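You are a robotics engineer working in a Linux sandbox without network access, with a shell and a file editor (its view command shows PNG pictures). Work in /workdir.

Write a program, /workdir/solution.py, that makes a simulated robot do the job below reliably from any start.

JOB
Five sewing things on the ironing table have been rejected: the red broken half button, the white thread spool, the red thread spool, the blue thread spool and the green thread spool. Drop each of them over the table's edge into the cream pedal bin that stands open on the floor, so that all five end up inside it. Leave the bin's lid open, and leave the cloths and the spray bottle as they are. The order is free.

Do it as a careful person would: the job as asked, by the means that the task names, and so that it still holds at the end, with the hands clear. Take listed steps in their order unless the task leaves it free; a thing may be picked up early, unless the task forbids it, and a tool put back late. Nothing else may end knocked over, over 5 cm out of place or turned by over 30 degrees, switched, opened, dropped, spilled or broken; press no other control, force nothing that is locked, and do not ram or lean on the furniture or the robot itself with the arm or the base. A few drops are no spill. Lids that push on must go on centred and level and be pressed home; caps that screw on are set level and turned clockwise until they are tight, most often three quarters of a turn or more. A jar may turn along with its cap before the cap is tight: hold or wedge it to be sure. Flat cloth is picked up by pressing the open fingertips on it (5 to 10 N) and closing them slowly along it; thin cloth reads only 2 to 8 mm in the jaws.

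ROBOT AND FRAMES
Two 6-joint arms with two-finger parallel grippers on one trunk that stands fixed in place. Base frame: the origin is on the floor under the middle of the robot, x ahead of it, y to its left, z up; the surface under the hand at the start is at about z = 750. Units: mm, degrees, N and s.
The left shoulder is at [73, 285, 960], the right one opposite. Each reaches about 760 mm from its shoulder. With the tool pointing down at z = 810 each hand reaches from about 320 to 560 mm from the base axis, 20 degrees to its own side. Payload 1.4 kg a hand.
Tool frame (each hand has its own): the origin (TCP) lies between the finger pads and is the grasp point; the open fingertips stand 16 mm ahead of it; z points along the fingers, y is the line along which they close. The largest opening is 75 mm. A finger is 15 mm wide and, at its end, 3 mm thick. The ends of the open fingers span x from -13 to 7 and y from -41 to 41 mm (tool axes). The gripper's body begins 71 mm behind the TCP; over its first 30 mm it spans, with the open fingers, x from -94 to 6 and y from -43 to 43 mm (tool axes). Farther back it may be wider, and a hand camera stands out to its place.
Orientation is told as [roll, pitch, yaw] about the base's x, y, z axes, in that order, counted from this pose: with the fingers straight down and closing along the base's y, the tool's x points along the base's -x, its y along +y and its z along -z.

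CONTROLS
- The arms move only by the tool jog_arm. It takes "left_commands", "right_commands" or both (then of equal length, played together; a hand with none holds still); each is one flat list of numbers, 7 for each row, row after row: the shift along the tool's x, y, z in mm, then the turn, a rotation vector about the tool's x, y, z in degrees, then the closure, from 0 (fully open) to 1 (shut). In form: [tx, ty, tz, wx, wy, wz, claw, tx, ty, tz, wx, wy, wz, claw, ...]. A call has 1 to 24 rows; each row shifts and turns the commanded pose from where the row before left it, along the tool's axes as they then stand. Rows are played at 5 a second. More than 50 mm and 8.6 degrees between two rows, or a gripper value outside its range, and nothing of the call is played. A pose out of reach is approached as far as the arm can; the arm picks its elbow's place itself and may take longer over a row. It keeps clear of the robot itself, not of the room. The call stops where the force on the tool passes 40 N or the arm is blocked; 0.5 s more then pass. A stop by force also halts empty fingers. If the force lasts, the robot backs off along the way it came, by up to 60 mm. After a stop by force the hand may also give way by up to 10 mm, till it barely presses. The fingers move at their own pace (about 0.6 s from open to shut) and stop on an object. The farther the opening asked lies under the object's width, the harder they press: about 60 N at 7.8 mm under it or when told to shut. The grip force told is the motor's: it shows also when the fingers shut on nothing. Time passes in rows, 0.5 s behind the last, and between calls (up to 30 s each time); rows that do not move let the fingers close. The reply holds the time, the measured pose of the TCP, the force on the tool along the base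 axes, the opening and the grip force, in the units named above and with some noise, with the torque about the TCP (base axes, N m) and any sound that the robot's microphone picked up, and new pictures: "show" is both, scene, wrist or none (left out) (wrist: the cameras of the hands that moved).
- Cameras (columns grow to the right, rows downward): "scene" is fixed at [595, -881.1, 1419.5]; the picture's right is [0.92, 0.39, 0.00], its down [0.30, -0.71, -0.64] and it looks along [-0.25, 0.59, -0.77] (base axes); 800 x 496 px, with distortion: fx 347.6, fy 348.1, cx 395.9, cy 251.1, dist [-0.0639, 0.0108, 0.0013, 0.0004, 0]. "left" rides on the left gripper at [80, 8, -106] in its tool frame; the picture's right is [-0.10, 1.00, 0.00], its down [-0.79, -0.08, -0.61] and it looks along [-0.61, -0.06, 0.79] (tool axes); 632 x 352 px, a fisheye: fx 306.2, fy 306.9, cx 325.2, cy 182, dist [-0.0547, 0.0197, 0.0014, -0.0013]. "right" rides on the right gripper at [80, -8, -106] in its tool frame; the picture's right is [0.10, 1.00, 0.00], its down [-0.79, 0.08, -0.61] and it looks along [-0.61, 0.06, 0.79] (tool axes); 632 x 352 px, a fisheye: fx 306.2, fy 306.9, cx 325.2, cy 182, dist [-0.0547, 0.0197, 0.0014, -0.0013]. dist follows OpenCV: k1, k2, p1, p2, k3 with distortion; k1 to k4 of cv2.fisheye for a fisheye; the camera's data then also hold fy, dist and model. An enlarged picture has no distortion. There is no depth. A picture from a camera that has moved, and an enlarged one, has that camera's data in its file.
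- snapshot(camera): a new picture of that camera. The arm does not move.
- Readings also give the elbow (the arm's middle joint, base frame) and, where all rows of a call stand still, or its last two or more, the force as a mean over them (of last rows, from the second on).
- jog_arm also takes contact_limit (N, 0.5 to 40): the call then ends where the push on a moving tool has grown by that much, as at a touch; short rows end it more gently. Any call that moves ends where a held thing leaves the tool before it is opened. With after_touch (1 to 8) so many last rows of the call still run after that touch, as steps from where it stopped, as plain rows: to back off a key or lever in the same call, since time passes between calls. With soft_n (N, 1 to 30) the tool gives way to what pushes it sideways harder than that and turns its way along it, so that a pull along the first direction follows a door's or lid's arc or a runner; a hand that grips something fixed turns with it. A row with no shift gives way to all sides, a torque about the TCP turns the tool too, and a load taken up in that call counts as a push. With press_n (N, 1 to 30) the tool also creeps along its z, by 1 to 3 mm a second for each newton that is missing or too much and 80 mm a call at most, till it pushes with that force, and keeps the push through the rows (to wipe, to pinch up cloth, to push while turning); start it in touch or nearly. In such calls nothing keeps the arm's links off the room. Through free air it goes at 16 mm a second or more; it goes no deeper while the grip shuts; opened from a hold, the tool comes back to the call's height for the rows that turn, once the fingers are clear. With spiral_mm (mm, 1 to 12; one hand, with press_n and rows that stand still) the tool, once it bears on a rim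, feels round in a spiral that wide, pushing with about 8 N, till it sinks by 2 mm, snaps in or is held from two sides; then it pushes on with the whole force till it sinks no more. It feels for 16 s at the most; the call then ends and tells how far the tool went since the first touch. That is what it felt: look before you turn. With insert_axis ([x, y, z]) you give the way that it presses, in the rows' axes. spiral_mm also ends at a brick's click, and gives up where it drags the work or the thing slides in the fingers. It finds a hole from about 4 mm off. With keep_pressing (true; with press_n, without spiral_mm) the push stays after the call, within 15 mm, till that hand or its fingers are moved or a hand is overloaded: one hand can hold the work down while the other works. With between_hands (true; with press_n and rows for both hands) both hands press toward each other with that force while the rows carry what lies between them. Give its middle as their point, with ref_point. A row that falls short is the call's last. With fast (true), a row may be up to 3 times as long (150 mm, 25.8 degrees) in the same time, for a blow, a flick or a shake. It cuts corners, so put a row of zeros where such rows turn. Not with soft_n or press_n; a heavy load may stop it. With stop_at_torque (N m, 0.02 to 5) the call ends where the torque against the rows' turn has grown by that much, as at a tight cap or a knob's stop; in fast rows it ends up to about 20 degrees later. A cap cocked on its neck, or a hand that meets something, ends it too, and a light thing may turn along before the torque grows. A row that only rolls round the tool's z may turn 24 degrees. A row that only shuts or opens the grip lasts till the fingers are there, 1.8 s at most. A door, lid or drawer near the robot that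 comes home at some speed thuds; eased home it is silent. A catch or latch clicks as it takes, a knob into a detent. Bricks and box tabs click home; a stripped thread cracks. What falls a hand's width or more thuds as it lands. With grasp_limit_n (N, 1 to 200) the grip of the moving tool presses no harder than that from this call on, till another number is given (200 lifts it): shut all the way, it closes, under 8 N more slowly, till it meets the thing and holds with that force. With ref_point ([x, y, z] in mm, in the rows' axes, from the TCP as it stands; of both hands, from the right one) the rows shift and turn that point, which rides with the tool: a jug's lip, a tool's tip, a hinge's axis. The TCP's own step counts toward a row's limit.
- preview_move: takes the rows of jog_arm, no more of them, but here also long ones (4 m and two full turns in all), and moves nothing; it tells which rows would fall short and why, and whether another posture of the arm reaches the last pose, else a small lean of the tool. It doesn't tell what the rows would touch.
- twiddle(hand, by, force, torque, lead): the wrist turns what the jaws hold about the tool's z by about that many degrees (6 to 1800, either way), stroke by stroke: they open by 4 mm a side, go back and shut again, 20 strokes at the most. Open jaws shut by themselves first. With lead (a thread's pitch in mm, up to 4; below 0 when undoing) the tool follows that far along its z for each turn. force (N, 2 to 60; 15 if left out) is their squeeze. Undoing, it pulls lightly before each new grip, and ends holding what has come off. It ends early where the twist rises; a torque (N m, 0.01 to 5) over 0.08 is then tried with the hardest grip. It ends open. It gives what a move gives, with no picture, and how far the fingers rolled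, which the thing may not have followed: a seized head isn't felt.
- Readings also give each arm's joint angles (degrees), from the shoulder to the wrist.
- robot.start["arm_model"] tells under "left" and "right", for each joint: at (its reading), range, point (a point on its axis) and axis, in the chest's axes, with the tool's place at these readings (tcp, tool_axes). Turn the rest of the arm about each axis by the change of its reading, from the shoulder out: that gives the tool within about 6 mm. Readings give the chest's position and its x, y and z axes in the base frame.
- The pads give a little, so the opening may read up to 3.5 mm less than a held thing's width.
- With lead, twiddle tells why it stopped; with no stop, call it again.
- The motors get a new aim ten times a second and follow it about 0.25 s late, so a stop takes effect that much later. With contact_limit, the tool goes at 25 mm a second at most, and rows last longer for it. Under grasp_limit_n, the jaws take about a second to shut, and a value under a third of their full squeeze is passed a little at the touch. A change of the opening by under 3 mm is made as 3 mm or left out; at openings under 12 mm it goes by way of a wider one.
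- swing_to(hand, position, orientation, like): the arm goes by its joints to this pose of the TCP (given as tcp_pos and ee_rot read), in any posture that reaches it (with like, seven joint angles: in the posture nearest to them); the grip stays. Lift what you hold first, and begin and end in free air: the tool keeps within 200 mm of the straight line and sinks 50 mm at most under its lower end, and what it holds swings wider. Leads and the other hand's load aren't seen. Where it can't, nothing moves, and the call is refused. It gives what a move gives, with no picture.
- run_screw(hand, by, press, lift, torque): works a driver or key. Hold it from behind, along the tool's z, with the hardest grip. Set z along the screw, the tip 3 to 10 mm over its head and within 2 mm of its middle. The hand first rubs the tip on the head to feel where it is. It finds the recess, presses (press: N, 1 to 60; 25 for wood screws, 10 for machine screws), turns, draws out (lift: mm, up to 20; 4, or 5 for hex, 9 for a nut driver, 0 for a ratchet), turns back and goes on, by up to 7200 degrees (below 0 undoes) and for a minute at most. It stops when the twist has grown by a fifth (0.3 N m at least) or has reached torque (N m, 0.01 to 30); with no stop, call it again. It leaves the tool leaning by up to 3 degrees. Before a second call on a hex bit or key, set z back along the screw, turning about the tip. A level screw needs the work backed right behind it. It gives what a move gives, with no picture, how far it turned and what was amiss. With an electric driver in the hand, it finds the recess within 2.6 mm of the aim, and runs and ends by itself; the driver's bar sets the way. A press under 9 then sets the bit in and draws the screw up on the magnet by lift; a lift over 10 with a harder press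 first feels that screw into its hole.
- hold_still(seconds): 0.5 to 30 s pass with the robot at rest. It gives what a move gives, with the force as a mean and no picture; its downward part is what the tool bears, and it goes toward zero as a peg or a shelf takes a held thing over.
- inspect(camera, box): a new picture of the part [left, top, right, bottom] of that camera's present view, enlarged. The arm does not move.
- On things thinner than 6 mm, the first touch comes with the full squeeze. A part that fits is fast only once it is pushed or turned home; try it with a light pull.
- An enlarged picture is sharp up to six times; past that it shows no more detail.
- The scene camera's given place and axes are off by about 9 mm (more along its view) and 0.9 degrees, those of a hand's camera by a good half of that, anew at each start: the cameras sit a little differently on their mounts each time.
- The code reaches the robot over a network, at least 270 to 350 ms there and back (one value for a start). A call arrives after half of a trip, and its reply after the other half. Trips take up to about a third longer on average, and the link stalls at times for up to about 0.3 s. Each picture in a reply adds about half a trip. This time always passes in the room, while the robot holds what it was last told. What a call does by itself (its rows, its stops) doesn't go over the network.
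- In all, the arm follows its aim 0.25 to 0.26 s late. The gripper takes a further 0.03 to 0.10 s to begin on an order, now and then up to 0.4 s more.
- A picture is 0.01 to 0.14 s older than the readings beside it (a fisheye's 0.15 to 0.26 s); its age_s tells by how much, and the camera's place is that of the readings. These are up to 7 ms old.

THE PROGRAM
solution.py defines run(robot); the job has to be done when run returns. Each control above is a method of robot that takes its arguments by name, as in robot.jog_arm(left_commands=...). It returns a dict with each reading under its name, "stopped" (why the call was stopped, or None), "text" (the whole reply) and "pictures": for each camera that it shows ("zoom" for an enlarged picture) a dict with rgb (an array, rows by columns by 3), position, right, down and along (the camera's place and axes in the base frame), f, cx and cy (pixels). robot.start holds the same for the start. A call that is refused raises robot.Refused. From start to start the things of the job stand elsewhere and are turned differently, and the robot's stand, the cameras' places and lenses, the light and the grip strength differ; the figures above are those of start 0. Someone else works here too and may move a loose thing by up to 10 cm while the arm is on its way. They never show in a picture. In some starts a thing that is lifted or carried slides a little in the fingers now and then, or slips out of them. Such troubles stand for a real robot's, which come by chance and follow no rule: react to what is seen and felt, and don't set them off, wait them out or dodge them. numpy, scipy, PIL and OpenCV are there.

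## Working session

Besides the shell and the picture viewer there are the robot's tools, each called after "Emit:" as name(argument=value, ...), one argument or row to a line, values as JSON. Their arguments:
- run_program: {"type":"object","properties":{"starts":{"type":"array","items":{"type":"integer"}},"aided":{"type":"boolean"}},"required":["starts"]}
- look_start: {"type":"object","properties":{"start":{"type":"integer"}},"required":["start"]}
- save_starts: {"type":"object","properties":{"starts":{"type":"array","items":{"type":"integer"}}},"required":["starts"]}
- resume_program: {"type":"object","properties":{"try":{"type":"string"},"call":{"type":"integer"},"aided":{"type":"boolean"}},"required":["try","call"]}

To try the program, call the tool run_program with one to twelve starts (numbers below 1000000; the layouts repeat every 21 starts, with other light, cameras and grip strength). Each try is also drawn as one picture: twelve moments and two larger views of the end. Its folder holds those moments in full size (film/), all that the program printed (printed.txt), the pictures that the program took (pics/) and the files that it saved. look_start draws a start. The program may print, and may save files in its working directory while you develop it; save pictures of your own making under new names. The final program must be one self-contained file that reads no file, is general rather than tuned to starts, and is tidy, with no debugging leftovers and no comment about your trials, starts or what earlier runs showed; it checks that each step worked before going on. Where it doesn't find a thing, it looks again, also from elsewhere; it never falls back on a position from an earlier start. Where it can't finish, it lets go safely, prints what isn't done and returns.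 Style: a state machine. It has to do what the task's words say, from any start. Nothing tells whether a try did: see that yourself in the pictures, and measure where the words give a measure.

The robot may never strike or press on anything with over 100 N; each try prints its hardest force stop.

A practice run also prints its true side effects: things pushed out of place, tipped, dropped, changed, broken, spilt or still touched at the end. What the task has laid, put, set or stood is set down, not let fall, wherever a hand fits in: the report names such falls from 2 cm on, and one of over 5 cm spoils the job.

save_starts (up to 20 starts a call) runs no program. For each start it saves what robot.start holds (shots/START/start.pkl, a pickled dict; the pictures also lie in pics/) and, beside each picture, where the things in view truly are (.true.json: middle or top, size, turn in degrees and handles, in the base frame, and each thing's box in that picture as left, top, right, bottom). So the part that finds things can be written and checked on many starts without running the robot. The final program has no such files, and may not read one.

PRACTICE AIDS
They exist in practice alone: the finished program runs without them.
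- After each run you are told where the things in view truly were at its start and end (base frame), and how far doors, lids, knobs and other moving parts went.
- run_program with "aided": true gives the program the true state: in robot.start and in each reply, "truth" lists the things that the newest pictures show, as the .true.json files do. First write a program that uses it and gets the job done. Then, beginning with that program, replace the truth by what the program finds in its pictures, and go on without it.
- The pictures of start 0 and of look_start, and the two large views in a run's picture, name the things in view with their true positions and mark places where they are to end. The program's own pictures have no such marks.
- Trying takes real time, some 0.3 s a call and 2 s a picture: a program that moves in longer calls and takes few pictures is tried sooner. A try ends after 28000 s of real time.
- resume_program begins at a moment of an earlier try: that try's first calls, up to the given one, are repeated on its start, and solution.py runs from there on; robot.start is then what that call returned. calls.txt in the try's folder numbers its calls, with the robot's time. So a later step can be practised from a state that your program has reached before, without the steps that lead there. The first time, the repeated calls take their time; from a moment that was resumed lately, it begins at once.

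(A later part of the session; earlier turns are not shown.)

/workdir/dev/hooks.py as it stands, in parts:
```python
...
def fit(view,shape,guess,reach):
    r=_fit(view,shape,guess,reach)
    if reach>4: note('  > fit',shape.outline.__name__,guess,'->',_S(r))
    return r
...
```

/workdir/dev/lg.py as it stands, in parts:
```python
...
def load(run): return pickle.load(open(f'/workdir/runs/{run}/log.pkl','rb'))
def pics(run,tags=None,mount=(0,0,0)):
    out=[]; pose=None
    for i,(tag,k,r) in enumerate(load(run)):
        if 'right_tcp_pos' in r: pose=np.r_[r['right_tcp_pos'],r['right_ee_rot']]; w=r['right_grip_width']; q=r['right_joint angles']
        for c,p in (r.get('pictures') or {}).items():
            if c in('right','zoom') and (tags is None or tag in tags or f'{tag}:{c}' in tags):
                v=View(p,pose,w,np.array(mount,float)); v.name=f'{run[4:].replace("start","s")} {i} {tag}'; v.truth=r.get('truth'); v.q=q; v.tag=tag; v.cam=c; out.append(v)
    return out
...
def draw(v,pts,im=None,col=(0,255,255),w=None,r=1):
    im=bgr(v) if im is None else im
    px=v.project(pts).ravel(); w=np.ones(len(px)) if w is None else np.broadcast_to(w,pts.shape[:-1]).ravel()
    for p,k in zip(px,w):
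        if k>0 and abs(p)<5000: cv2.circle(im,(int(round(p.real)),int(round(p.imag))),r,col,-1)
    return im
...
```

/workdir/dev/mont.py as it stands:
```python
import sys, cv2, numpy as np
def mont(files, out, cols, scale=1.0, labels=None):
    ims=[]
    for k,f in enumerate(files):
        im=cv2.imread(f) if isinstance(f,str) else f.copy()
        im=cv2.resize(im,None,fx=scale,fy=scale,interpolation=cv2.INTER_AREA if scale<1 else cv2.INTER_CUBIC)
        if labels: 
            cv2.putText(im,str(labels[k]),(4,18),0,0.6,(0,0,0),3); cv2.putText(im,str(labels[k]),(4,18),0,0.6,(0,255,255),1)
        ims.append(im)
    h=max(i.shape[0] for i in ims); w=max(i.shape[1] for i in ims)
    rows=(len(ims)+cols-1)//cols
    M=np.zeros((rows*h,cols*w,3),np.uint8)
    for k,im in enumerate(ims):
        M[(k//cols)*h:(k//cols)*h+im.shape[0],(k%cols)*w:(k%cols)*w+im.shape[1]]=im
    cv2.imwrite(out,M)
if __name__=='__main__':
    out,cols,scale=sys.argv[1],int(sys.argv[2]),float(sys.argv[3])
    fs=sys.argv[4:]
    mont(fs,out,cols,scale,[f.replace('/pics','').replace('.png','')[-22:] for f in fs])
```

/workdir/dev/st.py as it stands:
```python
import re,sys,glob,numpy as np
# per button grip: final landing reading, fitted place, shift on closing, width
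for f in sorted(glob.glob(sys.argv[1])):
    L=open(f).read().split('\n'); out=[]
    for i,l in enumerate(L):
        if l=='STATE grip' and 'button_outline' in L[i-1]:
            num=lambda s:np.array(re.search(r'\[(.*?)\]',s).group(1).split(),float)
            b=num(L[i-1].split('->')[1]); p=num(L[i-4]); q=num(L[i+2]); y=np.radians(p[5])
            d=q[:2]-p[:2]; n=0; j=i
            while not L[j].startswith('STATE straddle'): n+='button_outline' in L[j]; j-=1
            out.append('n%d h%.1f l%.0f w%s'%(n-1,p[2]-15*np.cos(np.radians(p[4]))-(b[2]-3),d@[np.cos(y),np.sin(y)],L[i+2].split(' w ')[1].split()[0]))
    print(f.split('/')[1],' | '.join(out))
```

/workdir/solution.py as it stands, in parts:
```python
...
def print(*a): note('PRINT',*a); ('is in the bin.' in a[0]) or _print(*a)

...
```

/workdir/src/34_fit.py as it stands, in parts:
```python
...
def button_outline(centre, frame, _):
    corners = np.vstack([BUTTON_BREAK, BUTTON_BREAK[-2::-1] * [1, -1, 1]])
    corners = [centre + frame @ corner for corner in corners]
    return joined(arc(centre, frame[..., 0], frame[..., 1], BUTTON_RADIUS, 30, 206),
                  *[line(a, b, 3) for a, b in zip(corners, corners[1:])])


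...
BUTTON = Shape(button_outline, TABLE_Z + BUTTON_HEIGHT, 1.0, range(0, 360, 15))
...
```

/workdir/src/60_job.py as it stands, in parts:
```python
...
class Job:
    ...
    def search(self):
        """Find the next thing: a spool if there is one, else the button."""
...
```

Emit:
run_program(
  starts=[47,51,53,60,61,42,44,52,56],
)

```text
start 47: the program ran to its end; ended at 380 s after 158 calls; force stops 0; side effects: none; picture: runs/015_start47/film.png
truly, at the start (base frame, mm): thread spool middle [426.0, -229.0, 771.0], turned -120.0 degrees; pedal bin middle [281.0, -614.0, 172.0], turned 43.0 degrees; thread spool middle [496.0, -91.0, 771.0], turned -144.0 degrees; thread spool middle [278.0, -148.0, 771.0], turned -159.0 degrees; thread spool middle [296.0, -276.0, 771.0], turned -103.0 degrees; broken half button middle [409.0, -18.0, 752.0], turned 112.0 degrees; water spray bottle trigger middle [411.0, -432.0, 930.0], turned to -0.0 degrees (shut 0.0, open 20.0); water spray bottle middle [389.0, -410.0, 862.0], turned 135.0 degrees; yellow duster middle [470.0, -328.0, 753.0], its own corners [[473.0, -227.0, 753.0], [374.0, -322.0, 754.0], [465.0, -425.0, 753.0], [565.0, -330.0, 755.0]], 100% lying open; blue tray cloth middle [560.0, -438.0, 752.0], its own corners [[579.0, -324.0, 751.0], [571.0, -332.0, 752.0], [578.0, -333.0, 753.0], [583.0, -337.0, 753.0]], 26% lying open; handkerchief middle [672.0, -213.0, 751.0], its own corners [[676.0, -33.0, 751.0], [502.0, -194.0, 752.0], [664.0, -375.0, 752.0], [838.0, -214.0, 751.0]], 100% lying open
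truly, at the end (base frame, mm): thread spool middle [225.0, -673.0, 38.0], turned 178.0 degrees; pedal bin middle [281.0, -614.0, 172.0], turned 43.0 degrees; thread spool middle [241.0, -708.0, 45.0], turned -112.0 degrees; thread spool middle [196.0, -659.0, 38.0], turned -166.0 degrees; thread spool middle [278.0, -682.0, 38.0], turned 64.0 degrees; broken half button middle [277.0, -621.0, 26.0], turned -41.0 degrees; water spray bottle trigger middle [411.0, -432.0, 930.0], turned to -0.0 degrees (shut 0.0, open 20.0); water spray bottle middle [389.0, -410.0, 862.0], turned 135.0 degrees; yellow duster middle [470.0, -328.0, 753.0], its own corners [[473.0, -227.0, 753.0], [374.0, -322.0, 754.0], [465.0, -425.0, 753.0], [565.0, -330.0, 755.0]], 100% lying open; blue tray cloth middle [560.0, -438.0, 752.0], its own corners [[579.0, -324.0, 751.0], [571.0, -332.0, 752.0], [578.0, -333.0, 753.0], [583.0, -337.0, 753.0]], 26% lying open
truly, parts that move: water spray bottle trigger turns from 0 (shut) to 20 (open) degrees: -0 at the start, -0 to -0 on the way, -0 at the end; pedal bin lid turns from 0 (shut) to 94 (open) degrees: 94 at the start, 94 to 94 on the way, 94 at the end; pedal turns from 0 (shut) to 6 (open) degrees: -0 at the start, -0 to -0 on the way, -0 at the end
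approach: the thing is not where it was seen
All five things are in the bin.
t 380.3 calls 159

start 51: the program ran to its end; ended at 358 s after 166 calls; force stops 0; side effects: none; picture: runs/015_start51/film.png
truly, at the start (base frame, mm): thread spool middle [276.0, -393.0, 771.0], turned 129.0 degrees; pedal bin middle [260.0, -590.0, 172.0], turned 148.0 degrees; thread spool middle [421.0, -203.0, 771.0], turned -161.0 degrees; thread spool middle [299.0, -192.0, 771.0], turned 52.0 degrees; thread spool middle [232.0, -136.0, 771.0], turned 82.0 degrees; broken half button middle [265.0, -162.0, 752.0], turned 49.0 degrees; water spray bottle trigger middle [375.0, -467.0, 930.0], turned to -0.0 degrees (shut 0.0, open 20.0); water spray bottle middle [354.0, -445.0, 862.0], turned 135.0 degrees; yellow duster middle [435.0, -363.0, 753.0], its own corners [[438.0, -263.0, 753.0], [339.0, -357.0, 754.0], [430.0, -460.0, 753.0], [529.0, -365.0, 755.0]], 100% lying open; blue tray cloth middle [525.0, -473.0, 752.0], its own corners [[544.0, -359.0, 751.0], [535.0, -368.0, 752.0], [543.0, -368.0, 753.0], [548.0, -372.0, 753.0]], 26% lying open; handkerchief middle [637.0, -248.0, 751.0], its own corners [[640.0, -68.0, 751.0], [466.0, -229.0, 752.0], [628.0, -410.0, 752.0], [803.0, -249.0, 751.0]], 100% lying open
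truly, at the end (base frame, mm): thread spool middle [335.0, -602.0, 45.0], turned 15.0 degrees; pedal bin middle [260.0, -590.0, 172.0], turned 148.0 degrees; thread spool middle [349.0, -631.0, 38.0], turned -31.0 degrees; thread spool middle [323.0, -670.0, 45.0], turned 105.0 degrees; thread spool middle [260.0, -654.0, 38.0], turned -163.0 degrees; broken half button middle [282.0, -600.0, 26.0], turned 37.0 degrees; water spray bottle trigger middle [375.0, -467.0, 930.0], turned to -0.0 degrees (shut 0.0, open 20.0); water spray bottle middle [354.0, -445.0, 862.0], turned 135.0 degrees; yellow duster middle [435.0, -363.0, 753.0], its own corners [[438.0, -263.0, 753.0], [339.0, -357.0, 754.0], [430.0, -460.0, 753.0], [529.0, -365.0, 755.0]], 100% lying open; blue tray cloth middle [525.0, -473.0, 752.0], its own corners [[544.0, -359.0, 751.0], [535.0, -368.0, 752.0], [543.0, -368.0, 753.0], [548.0, -372.0, 753.0]], 26% lying open
truly, parts that move: water spray bottle trigger turns from 0 (shut) to 20 (open) degrees: -0 at the start, -0 to -0 on the way, -0 at the end; pedal bin lid turns from 0 (shut) to 94 (open) degrees: 94 at the start, 94 to 94 on the way, 94 at the end; pedal turns from 0 (shut) to 6 (open) degrees: -0 at the start, -0 to -0 on the way, -0 at the end
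All five things are in the bin.
t 358.2 calls 167

start 53: the program ran to its end; ended at 363 s after 157 calls; force stops 0; side effects: none; picture: runs/015_start53/film.png
truly, at the start (base frame, mm): thread spool middle [337.0, -282.0, 771.0], turned 166.0 degrees; pedal bin middle [276.0, -540.0, 172.0], turned 70.0 degrees; thread spool middle [375.0, -190.0, 771.0], turned -62.0 degrees; thread spool middle [265.0, -293.0, 771.0], turned -45.0 degrees; thread spool middle [221.0, -230.0, 771.0], turned -170.0 degrees; broken half button middle [248.0, -154.0, 752.0], turned 27.0 degrees; water spray bottle trigger middle [411.0, -432.0, 930.0], turned to -0.0 degrees (shut 0.0, open 20.0); water spray bottle middle [389.0, -410.0, 862.0], turned 135.0 degrees; yellow duster middle [470.0, -328.0, 753.0], its own corners [[473.0, -227.0, 753.0], [374.0, -322.0, 754.0], [465.0, -425.0, 753.0], [565.0, -330.0, 755.0]], 100% lying open; blue tray cloth middle [560.0, -438.0, 752.0], its own corners [[579.0, -324.0, 751.0], [571.0, -332.0, 752.0], [578.0, -333.0, 753.0], [583.0, -337.0, 753.0]], 26% lying open
truly, at the end (base frame, mm): thread spool middle [291.0, -551.0, 45.0], turned 81.0 degrees; pedal bin middle [276.0, -540.0, 172.0], turned 70.0 degrees; thread spool middle [375.0, -517.0, 45.0], turned -9.0 degrees; thread spool middle [351.0, -531.0, 48.0], turned -38.0 degrees; thread spool middle [306.0, -633.0, 45.0], turned -68.0 degrees; broken half button middle [288.0, -545.0, 69.0], turned 9.0 degrees; water spray bottle trigger middle [411.0, -432.0, 930.0], turned to -0.0 degrees (shut 0.0, open 20.0); water spray bottle middle [389.0, -410.0, 862.0], turned 135.0 degrees; yellow duster middle [470.0, -328.0, 753.0],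 its own corners [[473.0, -227.0, 753.0], [374.0, -322.0, 754.0], [465.0, -425.0, 753.0], [565.0, -330.0, 755.0]], 100% lying open; blue tray cloth middle [560.0, -438.0, 752.0], its own corners [[579.0, -324.0, 751.0], [571.0, -332.0, 752.0], [578.0, -333.0, 753.0], [583.0, -337.0, 753.0]], 26% lying open
truly, parts that move: water spray bottle trigger turns from 0 (shut) to 20 (open) degrees: -0 at the start, -0 to -0 on the way, -0 at the end; pedal bin lid turns from 0 (shut) to 94 (open) degrees: 94 at the start, 94 to 94 on the way, 94 at the end; pedal turns from 0 (shut) to 6 (open) degrees: -0 at the start, -0 to -0 on the way, -0 at the end
approach: the thing is not where it was seen
All five things are in the bin.
t 363.2 calls 158

start 60: the program ran to its end; ended at 360 s after 162 calls; force stops 0; side effects: none; picture: runs/015_start60/film.png
truly, at the start (base frame, mm): thread spool middle [310.0, -206.0, 771.0], turned -131.0 degrees; pedal bin middle [285.0, -561.0, 172.0], turned 105.0 degrees; thread spool middle [506.0, -37.0, 771.0], turned -177.0 degrees; thread spool middle [414.0, -53.0, 771.0], turned -97.0 degrees; thread spool middle [327.0, -143.0, 771.0], turned -168.0 degrees; broken half button middle [324.0, -101.0, 752.0], turned 32.0 degrees; water spray bottle trigger middle [411.0, -432.0, 930.0], turned to -0.0 degrees (shut 0.0, open 20.0); water spray bottle middle [389.0, -410.0, 862.0], turned 135.0 degrees; yellow duster middle [470.0, -328.0, 753.0], its own corners [[473.0, -227.0, 753.0], [374.0, -322.0, 754.0], [465.0, -425.0, 753.0], [565.0, -330.0, 755.0]], 100% lying open; blue tray cloth middle [560.0, -438.0, 752.0], its own corners [[579.0, -324.0, 751.0], [571.0, -332.0, 752.0], [578.0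, -333.0, 753.0], [583.0, -337.0, 753.0]], 26% lying open; handkerchief middle [672.0, -213.0, 751.0], its own corners [[676.0, -33.0, 751.0], [502.0, -194.0, 752.0], [664.0, -375.0, 752.0], [838.0, -214.0, 751.0]], 100% lying open
truly, at the end (base frame, mm): thread spool middle [280.0, -622.0, 38.0], turned 153.0 degrees; pedal bin middle [285.0, -561.0, 172.0], turned 105.0 degrees; thread spool middle [230.0, -480.0, 45.0], turned -5.0 degrees; thread spool middle [378.0, -598.0, 45.0], turned -38.0 degrees; thread spool middle [357.0, -624.0, 45.0], turned -27.0 degrees; broken half button middle [311.0, -558.0, 26.0], turned -150.0 degrees; water spray bottle trigger middle [411.0, -432.0, 930.0], turned to -0.0 degrees (shut 0.0, open 20.0); water spray bottle middle [389.0, -410.0, 862.0], turned 135.0 degrees; yellow duster middle [470.0, -328.0, 753.0], its own corners [[473.0, -227.0, 753.0], [374.0, -322.0, 754.0], [465.0, -425.0, 753.0], [565.0, -330.0, 755.0]], 100% lying open; blue tray cloth middle [560.0, -438.0, 752.0], its own corners [[579.0, -324.0, 751.0], [571.0, -332.0, 752.0], [578.0, -333.0, 753.0], [583.0, -337.0, 753.0]], 26% lying open
truly, parts that move: water spray bottle trigger turns from 0 (shut) to 20 (open) degrees: -0 at the start, -0 to -0 on the way, -0 at the end; pedal bin lid turns from 0 (shut) to 94 (open) degrees: 94 at the start, 94 to 94 on the way, 94 at the end; pedal turns from 0 (shut) to 6 (open) degrees: -0 at the start, -0 to -0 on the way, -0 at the end
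All five things are in the bin.
t 359.7 calls 163

start 61: the program ran to its end; ended at 399 s after 187 calls; force stops 0; side effects: none; picture: runs/015_start61/film.png
truly, at the start (base frame, mm): thread spool middle [465.0, 18.0, 771.0], turned -124.0 degrees; pedal bin middle [583.0, -255.0, 172.0], turned -103.0 degrees; thread spool middle [386.0, 163.0, 771.0], turned 162.0 degrees; thread spool middle [285.0, 150.0, 771.0], turned 115.0 degrees; thread spool middle [383.0, 6.0, 771.0], turned -130.0 degrees; broken half button middle [378.0, 190.0, 752.0], turned 168.0 degrees; water spray bottle middle [565.0, -115.0, 862.0], turned 180.0 degrees; water spray bottle trigger middle [596.0, -115.0, 930.0], turned to -0.0 degrees (shut 0.0, open 20.0); yellow duster middle [564.0, 0.0, 753.0], its own corners [[496.0, 74.0, 753.0], [492.0, -64.0, 754.0], [629.0, -72.0, 753.0], [633.0, 66.0, 755.0]], 100% lying open; handkerchief middle [626.0, 224.0, 751.0], its own corners [[501.0, 355.0, 751.0], [492.0, 117.0, 752.0], [735.0, 104.0, 752.0], [744.0, 341.0, 751.0]], 100% lying open
truly, at the end (base frame, mm): thread spool middle [512.0, -196.0, 38.0], turned 112.0 degrees; pedal bin middle [583.0, -255.0, 172.0], turned -103.0 degrees; thread spool middle [641.0, -251.0, 38.0], turned 86.0 degrees; thread spool middle [603.0, -224.0, 38.0], turned -53.0 degrees; thread spool middle [496.0, -287.0, 38.0], turned -137.0 degrees; broken half button middle [555.0, -244.0, 26.0], turned 109.0 degrees
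truly, parts that move: water spray bottle trigger turns from 0 (shut) to 20 (open) degrees: -0 at the start, -0 to -0 on the way, -0 at the end; pedal bin lid turns from 0 (shut) to 94 (open) degrees: 94 at the start, 94 to 94 on the way, 94 at the end; pedal turns from 0 (shut) to 6 (open) degrees: -0 at the start, -0 to -0 on the way, -0 at the end
straddle_button: a move ended early: right hand out of reach, approached as far as the arm can
All five things are in the bin.
t 399.0 calls 188

start 42: the program ran to its end; ended at 347 s after 161 calls; force stops 0; side effects: none; picture: runs/015_start42/film.png
truly, at the start (base frame, mm): thread spool middle [414.0, -182.0, 771.0], turned 175.0 degrees; pedal bin middle [293.0, -581.0, 172.0], turned 116.0 degrees; thread spool middle [518.0, 2.0, 771.0], turned -89.0 degrees; thread spool middle [430.0, -14.0, 771.0], turned -165.0 degrees; thread spool middle [291.0, -81.0, 771.0], turned 99.0 degrees; broken half button middle [440.0, -132.0, 752.0], turned -34.0 degrees; water spray bottle trigger middle [411.0, -432.0, 930.0], turned to -0.0 degrees (shut 0.0, open 20.0); water spray bottle middle [389.0, -410.0, 862.0], turned 135.0 degrees; yellow duster middle [470.0, -328.0, 753.0], its own corners [[473.0, -227.0, 753.0], [374.0, -322.0, 754.0], [465.0, -425.0, 753.0], [565.0, -330.0, 755.0]], 100% lying open; blue tray cloth middle [560.0, -438.0, 752.0], its own corners [[579.0, -324.0, 751.0], [571.0, -332.0, 752.0], [578.0, -333.0, 753.0], [583.0, -337.0, 753.0]], 26% lying open; handkerchief middle [672.0, -213.0, 751.0], its own corners [[676.0, -33.0, 751.0], [502.0, -194.0, 752.0], [664.0, -375.0, 752.0], [838.0, -214.0, 751.0]], 100% lying open
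truly, at the end (base frame, mm): thread spool middle [283.0, -678.0, 38.0], turned -105.0 degrees; pedal bin middle [293.0, -581.0, 172.0], turned 116.0 degrees; thread spool middle [247.0, -508.0, 38.0], turned -153.0 degrees; thread spool middle [266.0, -545.0, 45.0], turned 104.0 degrees; thread spool middle [366.0, -628.0, 38.0], turned 52.0 degrees; broken half button middle [284.0, -588.0, 26.0], turned -144.0 degrees; water spray bottle trigger middle [411.0, -432.0, 930.0], turned to -0.0 degrees (shut 0.0, open 20.0); water spray bottle middle [389.0, -410.0, 862.0], turned 135.0 degrees; yellow duster middle [470.0, -328.0, 753.0], its own corners [[473.0, -227.0, 753.0], [374.0, -322.0, 754.0], [465.0, -425.0, 753.0], [565.0, -330.0, 755.0]], 100% lying open; blue tray cloth middle [560.0, -438.0, 752.0], its own corners [[579.0, -324.0, 751.0], [571.0, -332.0, 752.0], [578.0, -333.0, 753.0], [583.0, -337.0, 753.0]], 26% lying open
truly, parts that move: water spray bottle trigger turns from 0 (shut) to 20 (open) degrees: -0 at the start, -0 to -0 on the way, -0 at the end; pedal bin lid turns from 0 (shut) to 94 (open) degrees: 94 at the start, 94 to 94 on the way, 94 at the end; pedal turns from 0 (shut) to 6 (open) degrees: -0 at the start, -0 to -0 on the way, -0 at the end
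approach: the thing is not where it was seen
All five things are in the bin.
t 346.4 calls 162

start 44: the program ran to its end; ended at 332 s after 149 calls; force stops 0; side effects: none; picture: runs/015_start44/film.png
truly, at the start (base frame, mm): thread spool middle [325.0, -269.0, 771.0], turned 156.0 degrees; pedal bin middle [281.0, -623.0, 172.0], turned -98.0 degrees; thread spool middle [390.0, -308.0, 771.0], turned 68.0 degrees; thread spool middle [399.0, -61.0, 771.0], turned 56.0 degrees; thread spool middle [267.0, -330.0, 771.0], turned 100.0 degrees; broken half button middle [395.0, -165.0, 752.0], turned -47.0 degrees; water spray bottle trigger middle [446.0, -467.0, 930.0], turned to -0.0 degrees (shut 0.0, open 20.0); water spray bottle middle [424.0, -445.0, 862.0], turned 135.0 degrees; yellow duster middle [505.0, -363.0, 753.0], its own corners [[509.0, -263.0, 753.0], [409.0, -358.0, 754.0], [500.0, -460.0, 753.0], [600.0, -365.0, 755.0]], 100% lying open; blue tray cloth middle [596.0, -474.0, 752.0], its own corners [[615.0, -359.0, 751.0], [606.0, -368.0, 752.0], [613.0, -368.0, 753.0], [619.0, -372.0, 753.0]], 26% lying open
truly, at the end (base frame, mm): thread spool middle [355.0, -660.0, 38.0], turned 158.0 degrees; pedal bin middle [281.0, -623.0, 172.0], turned -98.0 degrees; thread spool middle [200.0, -671.0, 38.0], turned -170.0 degrees; thread spool middle [318.0, -706.0, 38.0], turned -168.0 degrees; thread spool middle [329.0, -628.0, 38.0], turned 80.0 degrees; broken half button middle [270.0, -629.0, 26.0], turned -161.0 degrees; water spray bottle trigger middle [446.0, -467.0, 930.0], turned to -0.0 degrees (shut 0.0, open 20.0); water spray bottle middle [424.0, -445.0, 862.0], turned 135.0 degrees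; yellow duster middle [505.0, -363.0, 753.0], its own corners [[509.0, -263.0, 753.0], [409.0, -358.0, 754.0], [500.0, -460.0, 753.0], [600.0, -365.0, 755.0]], 100% lying open
truly, parts that move: water spray bottle trigger turns from 0 (shut) to 20 (open) degrees: -0 at the start, -0 to -0 on the way, -0 at the end; pedal bin lid turns from 0 (shut) to 94 (open) degrees: 94 at the start, 94 to 94 on the way, 94 at the end; pedal turns from 0 (shut) to 6 (open) degrees: -0 at the start, -0 to -0 on the way, -0 at the end
approach: the thing is not where it was seen
All five things are in the bin.
t 332.0 calls 150

start 52: the program ran to its end; ended at 364 s after 174 calls; force stops 0; side effects: none; picture: runs/015_start52/film.png
truly, at the start (base frame, mm): thread spool middle [283.0, -255.0, 771.0], turned 115.0 degrees; pedal bin middle [278.0, -585.0, 172.0], turned -55.0 degrees; thread spool middle [479.0, -56.0, 771.0], turned 7.0 degrees; thread spool middle [292.0, -70.0, 771.0], turned -66.0 degrees; thread spool middle [263.0, -126.0, 771.0], turned -101.0 degrees; broken half button middle [361.0, -57.0, 752.0], turned 58.0 degrees; water spray bottle trigger middle [411.0, -432.0, 930.0], turned to -0.0 degrees (shut 0.0, open 20.0); water spray bottle middle [389.0, -410.0, 862.0], turned 135.0 degrees; yellow duster middle [470.0, -328.0, 753.0], its own corners [[473.0, -227.0, 753.0], [374.0, -322.0, 754.0], [465.0, -425.0, 753.0], [565.0, -330.0, 755.0]], 100% lying open; blue tray cloth middle [560.0, -438.0, 752.0], its own corners [[579.0, -324.0, 751.0], [571.0, -332.0, 752.0], [578.0, -333.0, 753.0], [583.0, -337.0, 753.0]], 26% lying open
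truly, at the end (base frame, mm): thread spool middle [327.0, -668.0, 45.0], turned -39.0 degrees; pedal bin middle [278.0, -585.0, 172.0], turned -55.0 degrees; thread spool middle [359.0, -549.0, 38.0], turned -35.0 degrees; thread spool middle [289.0, -674.0, 38.0], turned -155.0 degrees; thread spool middle [360.0, -642.0, 45.0], turned -68.0 degrees; broken half button middle [296.0, -586.0, 26.0], turned 40.0 degrees; water spray bottle trigger middle [411.0, -432.0, 930.0], turned to -0.0 degrees (shut 0.0, open 20.0); water spray bottle middle [389.0, -410.0, 862.0], turned 135.0 degrees; yellow duster middle [470.0, -328.0, 753.0], its own corners [[473.0, -227.0, 753.0], [374.0, -322.0, 754.0], [465.0, -425.0, 753.0], [565.0, -330.0, 755.0]], 100% lying open; blue tray cloth middle [560.0, -438.0, 752.0], its own corners [[579.0, -324.0, 751.0], [571.0, -332.0, 752.0], [578.0, -333.0, 753.0], [583.0, -337.0, 753.0]], 26% lying open
truly, parts that move: water spray bottle trigger turns from 0 (shut) to 20 (open) degrees: -0 at the start, -0 to -0 on the way, -0 at the end; pedal bin lid turns from 0 (shut) to 94 (open) degrees: 94 at the start, 94 to 94 on the way, 94 at the end; pedal turns from 0 (shut) to 6 (open) degrees: -0 at the start, -0 to -0 on the way, -0 at the end
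All five things are in the bin.
t 363.4 calls 175

start 56: the program ran to its end; ended at 352 s after 152 calls; force stops 0; side effects: none; picture: runs/015_start56/film.png
truly, at the start (base frame, mm): thread spool middle [339.0, -389.0, 771.0], turned 145.0 degrees; pedal bin middle [312.0, -588.0, 172.0], turned 31.0 degrees; thread spool middle [448.0, -149.0, 771.0], turned -128.0 degrees; thread spool middle [331.0, -274.0, 771.0], turned -142.0 degrees; thread spool middle [241.0, -274.0, 771.0], turned 168.0 degrees; broken half button middle [361.0, -224.0, 752.0], turned -68.0 degrees; water spray bottle middle [389.0, -481.0, 862.0], turned 135.0 degrees; water spray bottle trigger middle [411.0, -503.0, 930.0], turned to -0.0 degrees (shut 0.0, open 20.0); yellow duster middle [470.0, -399.0, 753.0], its own corners [[473.0, -298.0, 753.0], [374.0, -393.0, 754.0], [465.0, -496.0, 753.0], [565.0, -401.0, 755.0]], 100% lying open; blue tray cloth middle [560.0, -509.0, 752.0], its own corners [[579.0, -394.0, 751.0], [571.0, -403.0, 752.0], [578.0, -403.0, 753.0], [583.0, -407.0, 753.0]], 26% lying open
truly, at the end (base frame, mm): thread spool middle [367.0, -522.0, 38.0], turned -138.0 degrees; pedal bin middle [312.0, -588.0, 172.0], turned 31.0 degrees; thread spool middle [247.0, -627.0, 38.0], turned -93.0 degrees; thread spool middle [342.0, -637.0, 38.0], turned 29.0 degrees; thread spool middle [399.0, -610.0, 38.0], turned 100.0 degrees; broken half button middle [313.0, -624.0, 26.0], turned -139.0 degrees; water spray bottle trigger middle [411.0, -503.0, 930.0], turned to -0.0 degrees (shut 0.0, open 20.0); water spray bottle middle [389.0, -481.0, 862.0], turned 135.0 degrees; yellow duster middle [470.0, -399.0, 753.0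], its own corners [[473.0, -298.0, 753.0], [374.0, -393.0, 754.0], [465.0, -496.0, 753.0], [565.0, -401.0, 755.0]], 100% lying open; blue tray cloth middle [560.0, -509.0, 752.0], its own corners [[579.0, -394.0, 751.0], [571.0, -403.0, 752.0], [578.0, -403.0, 753.0], [583.0, -407.0, 753.0]], 26% lying open
truly, parts that move: water spray bottle trigger turns from 0 (shut) to 20 (open) degrees: -0 at the start, -0 to -0 on the way, -0 at the end; pedal bin lid turns from 0 (shut) to 94 (open) degrees: 94 at the start, 94 to 94 on the way, 94 at the end; pedal turns from 0 (shut) to 6 (open) degrees: -0 at the start, -0 to -0 on the way, -0 at the end
approach: the thing is not where it was seen
All five things are in the bin.
t 352.0 calls 153
```

```bash
cd /workdir; grep -n -B24 -A45 'PRINT straddle_button' runs/015_start61/log.txt | cut -c1-200 | grep -v 'snapshot\|inspect$\|guesses\|find_spools'; python dev/st.py 'runs/01[45]*/log.txt'
```

```text
270-   #132 t=294.4 [368.4 157.9 824.2   0.1 -25.5  79.2] F [-4.7, -7.0, 0.1] w 36.3  
275-  > fit button_outline [379.5 178.5 753. ] -> b[380.8 185.8 751.4] t261 s0.77
276-STATE straddle_button
277-   #135 t=299.4 [381.6 181.4 811.7  -0.1 -25.8  79.4] F [-3.2, -5.5, 0.1] w 36.3  
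278-   #136 t=302.1 [381.9 182.3 779.5  -0.1 -25.9  79.3] F [-0.3, -0.7, 2.4] w 36.3  
281-  > fit button_outline [380.8 185.8 751.4] -> b[382.1 187.7 752.5] t261 s0.76
282-   #139 t=305.8 [383.  185.6 795.9  -0.4 -26.5  79.6] F [-3.5, -5.4, 1.6] w 36.3  
283-   #140 t=308.5 [381.7 184.5 767.1  -0.1 -26.   79.4] F [-0.6, -2.5, 5.3] w 36.3  
286-  > fit button_outline [382.1 187.7 752.5] -> b[384.8 200.9 736.9] t250 s0.38
287-   #143 t=312.6 [384.4 192.  790.7   0.2 -25.6  79.2] F [6.0, 6.2, -1.1] w 36.3  
288-   #144 t=315.3 [384.4 193.4 767.4   0.  -26.1  79.3] F [0.4, 1.9, 4.2] w 36.3  
291-  > fit button_outline [384.8 200.9 736.9] -> b[387.8 212.4 728. ] t258 s0.40
292-   #147 t=319.3 [381.1 195.5 791.5   0.4 -25.6  79.2] F [2.1, 0.9, 2.6] w 36.3  {'right hand out of reach, approached as far as the arm can': 'row 8 (row 8: the arm is stretched; short by 5.0 mm a
293-   #148 t=321.2 [381.1 195.6 791.7   0.4 -25.7  79.2] F [2.5, 2.0, 0.6] w 36.3  
294:PRINT straddle_button: a move ended early: right hand out of reach, approached as far as the arm can
295-STATE recover
296-   #149 t=322.3 [381.  195.6 791.6   0.4 -25.7  79.2] F [2.5, 1.7, 0.7] w 36.3  
297-   #150 t=324.4 [367.3 153.1 802.    0.8 -23.4  79.3] F [2.3, 2.0, -2.9] w 36.3  
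298-STATE search
299-   #151 t=328.3 [ 256.  -223.1 1013.     0.     0.5   21.2] F [0.0, -0.1, -1.2] w 75.1  
301-  > find_bottle [ 525. -123.  908.] 0.67
305-  > fit button_outline [360. 192. 753.] -> b[360.4 197.1 754. ] t258 s0.61
306-STATE approach
307-  > plan_grasp [ -0.2 -25.5  77.1]
308-   #154 t=335.2 [347.8 135.8 890.   -0.4 -25.9  76.7] F [-7.6, -10.6, -2.0] w 36.6  
313-  > fit button_outline [373.5 178.5 753. ] -> b[374.3 186.6 749.7] t260 s0.78
314-  > plan_grasp [ -0.2 -25.4  79.2]
315-   #157 t=340.5 [365.7 157.9 824.6  -0.3 -25.5  79.1] F [-1.5, 0.4, 0.5] w 36.6  
320-  > fit button_outline [379.5 178.5 753. ] -> b[380.7 185.8 751.2] t260 s0.77
321-STATE straddle_button
322-   #160 t=345.8 [382.5 183.3 812.4  -0.5 -26.2  79.5] F [-9.3, -12.7, -0.1] w 36.6  
323-   #161 t=348.5 [383.9 185.2 781.7  -0.6 -26.5  79.5] F [0.1, 1.8, 1.2] w 36.6  
326-  > fit button_outline [380.7 185.8 751.2] -> b[383.6 186.8 752.1] t261 s0.74
327-   #164 t=352.3 [382.9 182.7 794.6  -0.8 -26.8  79.6] F [-4.8, -5.2, 0.8] w 36.6  
328-   #165 t=355.0 [382.6 183.3 767.2  -0.6 -26.5  79.5] F [-2.2, -2.9, 4.4] w 36.6  
331-  > fit button_outline [383.6 186.8 752.1] -> b[384.9 192.1 741.8] t246 s0.36
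332-   #168 t=359.4 [384.  185.7 795.6  -0.7 -26.8  79.6] F [-7.1, -10.8, 0.7] w 36.6  
333-   #169 t=362.0 [383.8 185.  767.3  -0.4 -26.3  79.4] F [-0.7, -0.6, 4.2] w 36.6  
336-  > fit button_outline [384.9 192.1 741.8] -> b[384.2 188.2 751.4] t260 s0.76
337-STATE grip
338-   #172 t=365.8 [382.3 187.8 766.6  -0.1 -26.8  79.5] F [1.8, 1.7, 3.6] w 20.7  
339-   #173 t=367.1 [382.3 187.8 766.6  -0.1 -26.8  79.5] F [1.8, 2.1, 3.3] w 20.7  
014_start16 n1 h1.5 l-0 w21.3
014_start20 n1 h2.9 l-1 w21.3
014_start43 n1 h1.9 l-0 w21.2
014_start45 n1 h1.9 l-1 w21.3
014_start46 n1 h2.1 l1 w21.1
014_start50 n1 h0.7 l-0 w21.1
015_start42 n1 h1.4 l1 w21.1
015_start44 n1 h1.3 l-0 w21.1
015_start47 n1 h1.0 l-0 w21.3
015_start51 n1 h2.6 l1 w21.4
015_start52 n1 h2.8 l1 w21.4
015_start53 n1 h1.3 l0 w34.0
015_start56 n1 h1.2 l-0 w21.2
015_start60 n2 h1.1 l1 w21.3
015_start61 n2 h5.5 l2 w20.7
```

```bash
cd /workdir; grep -n -A32 'STATE straddle_button' runs/015_start53/log.txt | cut -c1-150 | grep -v 'snapshot\|inspect$\|guesses\|find_spools'; cat dev/lg.py | head -40; cat > dev/z1.py <<'E'
import sys,pickle,numpy as np,cv2
sys.path.insert(0,'/workdir')
import solution as S
log=pickle.load(open('/workdir/runs/015_start61/log.pkl','rb'))
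ims=[]
for i in (138,142,146,167,171):
    r=log[i][2]; ims.append(cv2.resize(r['pictures']['zoom']['rgb'],(320,320)))
    print(i, r['pictures']['zoom']['rgb'].shape, r['pictures']['zoom'].get('age_s'))
cv2.imwrite('/workdir/dev/z1.png',np.hstack(ims)[...,::-1])
E
cd dev; python z1.py
```

```text
281:STATE straddle_button
282-   #133 t=313.9 [ 243.9 -158.2  808.2   -0.2    0.1  -63. ] F [-2.7, -1.1, 0.8] w 36.3  
283-   #134 t=316.6 [ 249.9 -155.2  775.7    0.4    0.   -63.1] F [0.1, -0.2, 1.6] w 36.3  
286-  > fit button_outline [ 250.  -155.2  752.7] -> b[ 250.  -156.3  752.9] t117 s0.68
287-   #137 t=320.5 [ 247.2 -157.   792.1    0.3    0.   -63. ] F [-3.4, -1.3, -0.3] w 36.3  
288-   #138 t=323.1 [ 248.8 -155.8  765.9    0.4    0.2  -63. ] F [-1.9, -2.4, 11.6] w 36.3  
291-  > fit button_outline [ 250.  -156.3  752.9] -> b[ 249.9 -156.2  752.6] t117 s0.67
292-STATE grip
293-   #141 t=330.4 [ 248.4 -156.1  765.8    0.3    0.2  -63. ] F [-2.3, -0.9, 13.5] w 34.0  
294-   #142 t=331.8 [ 248.4 -156.1  765.8    0.3    0.2  -63. ] F [-2.4, -0.5, 12.7] w 34.0  
295-   #143 t=333.4 [ 248.7 -155.8  765.8    0.3    0.3  -62.9] F [-3.3, -1.4, 13.0] w 22.3  
296-   #144 t=334.7 [ 248.7 -155.6  765.8    0.2    0.4  -62.8] F [-1.3, -2.4, 12.6] w 21.0  
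297-   #145 t=336.1 [ 248.7 -155.6  765.8    0.2    0.4  -62.8] F [-1.7, -2.5, 13.2] w 21.0  
298-   #146 t=338.3 [ 247.8 -156.4  823.    -0.7    0.4  -62.9] F [-1.2, 0.7, -3.0] w 21.0  
299-STATE carry
300-   #147 t=344.6 [ 269.1 -544.5  836.7   -0.1   14.5  -39.8] F [-6.7, 6.4, 0.1] w 21.0  
302-  > fit rim_outline [ 254. -544.  345.] -> r[ 264.5 -546.8  345.9] t-0 s0.58
303-  > find_rim ('r[ 264.5 -546.8  345.9] t-0 s0.58', 0.94)
304-STATE lower
305-  > plan_shaft [ 272.8 -549.4  650.    -0.6    1.2  -79. ] [0. 0. 0.]
306-   #149 t=347.9 [ 277.9 -552.1  653.8   -0.2    0.8  -78.3] F [2.0, -1.6, -0.5] w 21.0  
308-  > fit rim_outline [ 264.5 -546.8  345.9] -> r[ 273.  -547.5  348. ] t1 s0.59
309-  > plan_shaft [ 282.4 -548.5  650.    -0.4    0.5  -79.1] [0. 0. 0.]
310-   #151 t=350.6 [ 285.1 -549.9  543.1   -0.2    0.7  -78.7] F [-1.4, 1.9, 3.5] w 21.0  
312-  > fit rim_outline [ 273.  -547.5  348. ] -> r[ 274.5 -545.9  349. ] t1 s0.54
313-  > plan_shaft [ 283.8 -547.5  650.    -0.5    0.5  -79.2] [0. 0. 0.]
import pickle,sys,cv2,numpy as np,glob,os,time,json
sys.path.insert(0,'/workdir/dev')
from mont import mont
np.set_printoptions(precision=1,suppress=True,linewidth=200)
SRC=''.join(open(f).read() for f in sorted(glob.glob('/workdir/src/*.py')))
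exec(SRC)
def load(run): return pickle.load(open(f'/workdir/runs/{run}/log.pkl','rb'))
def pics(run,tags=None,mount=(0,0,0)):
    out=[]; pose=None
    for i,(tag,k,r) in enumerate(load(run)):
        if 'right_tcp_pos' in r: pose=np.r_[r['right_tcp_pos'],r['right_ee_rot']]; w=r['right_grip_width']; q=r['right_joint angles']
        for c,p in (r.get('pictures') or {}).items():
            if c in('right','zoom') and (tags is None or tag in tags or f'{tag}:{c}' in tags):
                v=View(p,pose,w,np.array(mount,float)); v.name=f'{run[4:].replace("start","s")} {i} {tag}'; v.truth=r.get('truth'); v.q=q; v.tag=tag; v.cam=c; out.append(v)
    return out
def bgr(v): return cv2.cvtColor(v.picture['rgb'],cv2.COLOR_RGB2BGR)
def draw(v,pts,im=None,col=(0,255,255),w=None,r=1):
    im=bgr(v) if im is None else im
    px=v.project(pts).ravel(); w=np.ones(len(px)) if w is None else np.broadcast_to(w,pts.shape[:-1]).ravel()
    for p,k in zip(px,w):
        if k>0 and abs(p)<5000: cv2.circle(im,(int(round(p.real)),int(round(p.imag))),r,col,-1)
    return im
def show(P,out,cols,scale,ims=None): mont(ims or [bgr(v) for v in P],'/workdir/view/'+out,cols,scale,[v.name for v in P])
RUNS=[os.path.basename(os.path.dirname(f)) for f in sorted(glob.glob('/workdir/runs/00[5-7]*/log.pkl')) if os.path.getsize(f)>1e7]
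138 (632, 632, 3) 0.192
142 (632, 632, 3) 0.178
146 (632, 632, 3) 0.196
167 (632, 632, 3) 0.193
171 (632, 632, 3) 0.2
```

View /workdir/dev/z1.png

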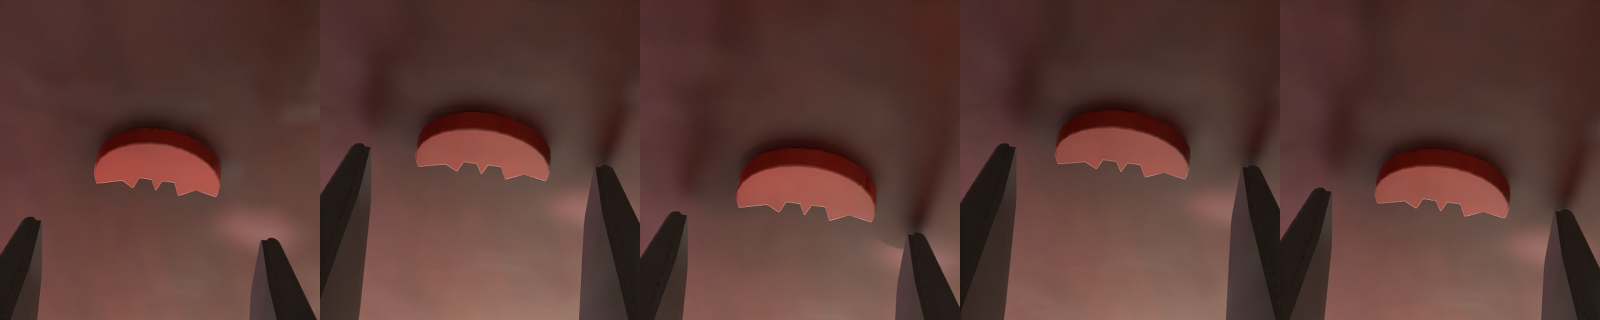

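```bash
cd /workdir/dev; grep -h find_mount ../runs/015_start61/log.txt; cat > z2.py <<'E'
from lg import *
import re
mount=[float(x) for x in re.search(r'find_mount \[(.*)\]',open('/workdir/runs/015_start61/log.txt').read()).group(1).split()]
P={int(v.name.split()[1]):v for v in pics('015_start61',mount=mount)}
ims=[]
for i,g in ((142,[382.1,187.7,752.5]),(146,[384.8,200.9,736.9]),(167,[383.6,186.8,752.1]),(171,[384.9,192.1,741.8])):
    v=P[i]; s=fit(v,BUTTON,np.array(g),8)
    print(i,s.place,s.turn,s.score)
    im=draw(v,button_outline(s.place,s.frame,None)[0],r=2)
    for k in range(4):
        g2=np.array([383,187,752.])+np.random.randn(3)*1.5
        s2=fit(v,BUTTON,g2,8); print('   ',g2,s2.place,round(s2.turn),round(s2.score,2))
    ims.append(cv2.resize(im,(400,400)))
cv2.imwrite('z1.png',np.hstack(ims))
E
python z2.py
```

```text
  > find_mount [0.5 5.2 4.1]
142 [382.6 193.4 742.1] 246.3113828651713 0.3753853046441389
    [384.2 187.9 750.1] [384.5 201.4 736.9] 259 0.35
    [381.7 185.8 751.7] [385.1 202.9 735.8] 262 0.38
    [383.3 187.1 753.2] [385.1 203.6 735.5] 262 0.38
    [384.3 185.6 751.4] [383.1 196.3 740.3] 250 0.35
146 [384.7 203.1 734.9] 266.91419124556654 0.4012909122540036
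    [383.7 186.8 751.1] [384.6 201.7 735.9] 255 0.38
    [383.5 189.1 751.3] [384.7 203.2 734.8] 260 0.38
    [383.1 184.9 751.1] [383.6 200.1 737.1] 256 0.33
    [381.9 186.8 753.7] [383.3 195.9 740.1] 253 0.35
167 [385.7 200.2 736.8] 254.39877739637578 0.3476218764795528
    [382.9 185.  751.7] [384.9 193.2 741.1] 248 0.38
    [383.8 188.5 749.7] [386.1 197.1 738.4] 253 0.38
    [384.1 185.5 750.8] [385.3 194.9 740.1] 252 0.35
    [384.9 188.2 752.4] [385.3 195.1 739.9] 252 0.36
171 [387.4 201.6 735.4] 254.64140661888155 0.4007815093970503
    [383.1 188.6 753.8] [387.4 201.1 735.8] 254 0.38
    [383.8 187.9 750.3] [386.8 202.1 735.2] 265 0.38
    [383.1 183.2 751.4] [384.5 192.2 741.8] 247 0.35
    [380.6 186.4 751.6] [384.6 192.4 741.6] 246 0.36
```

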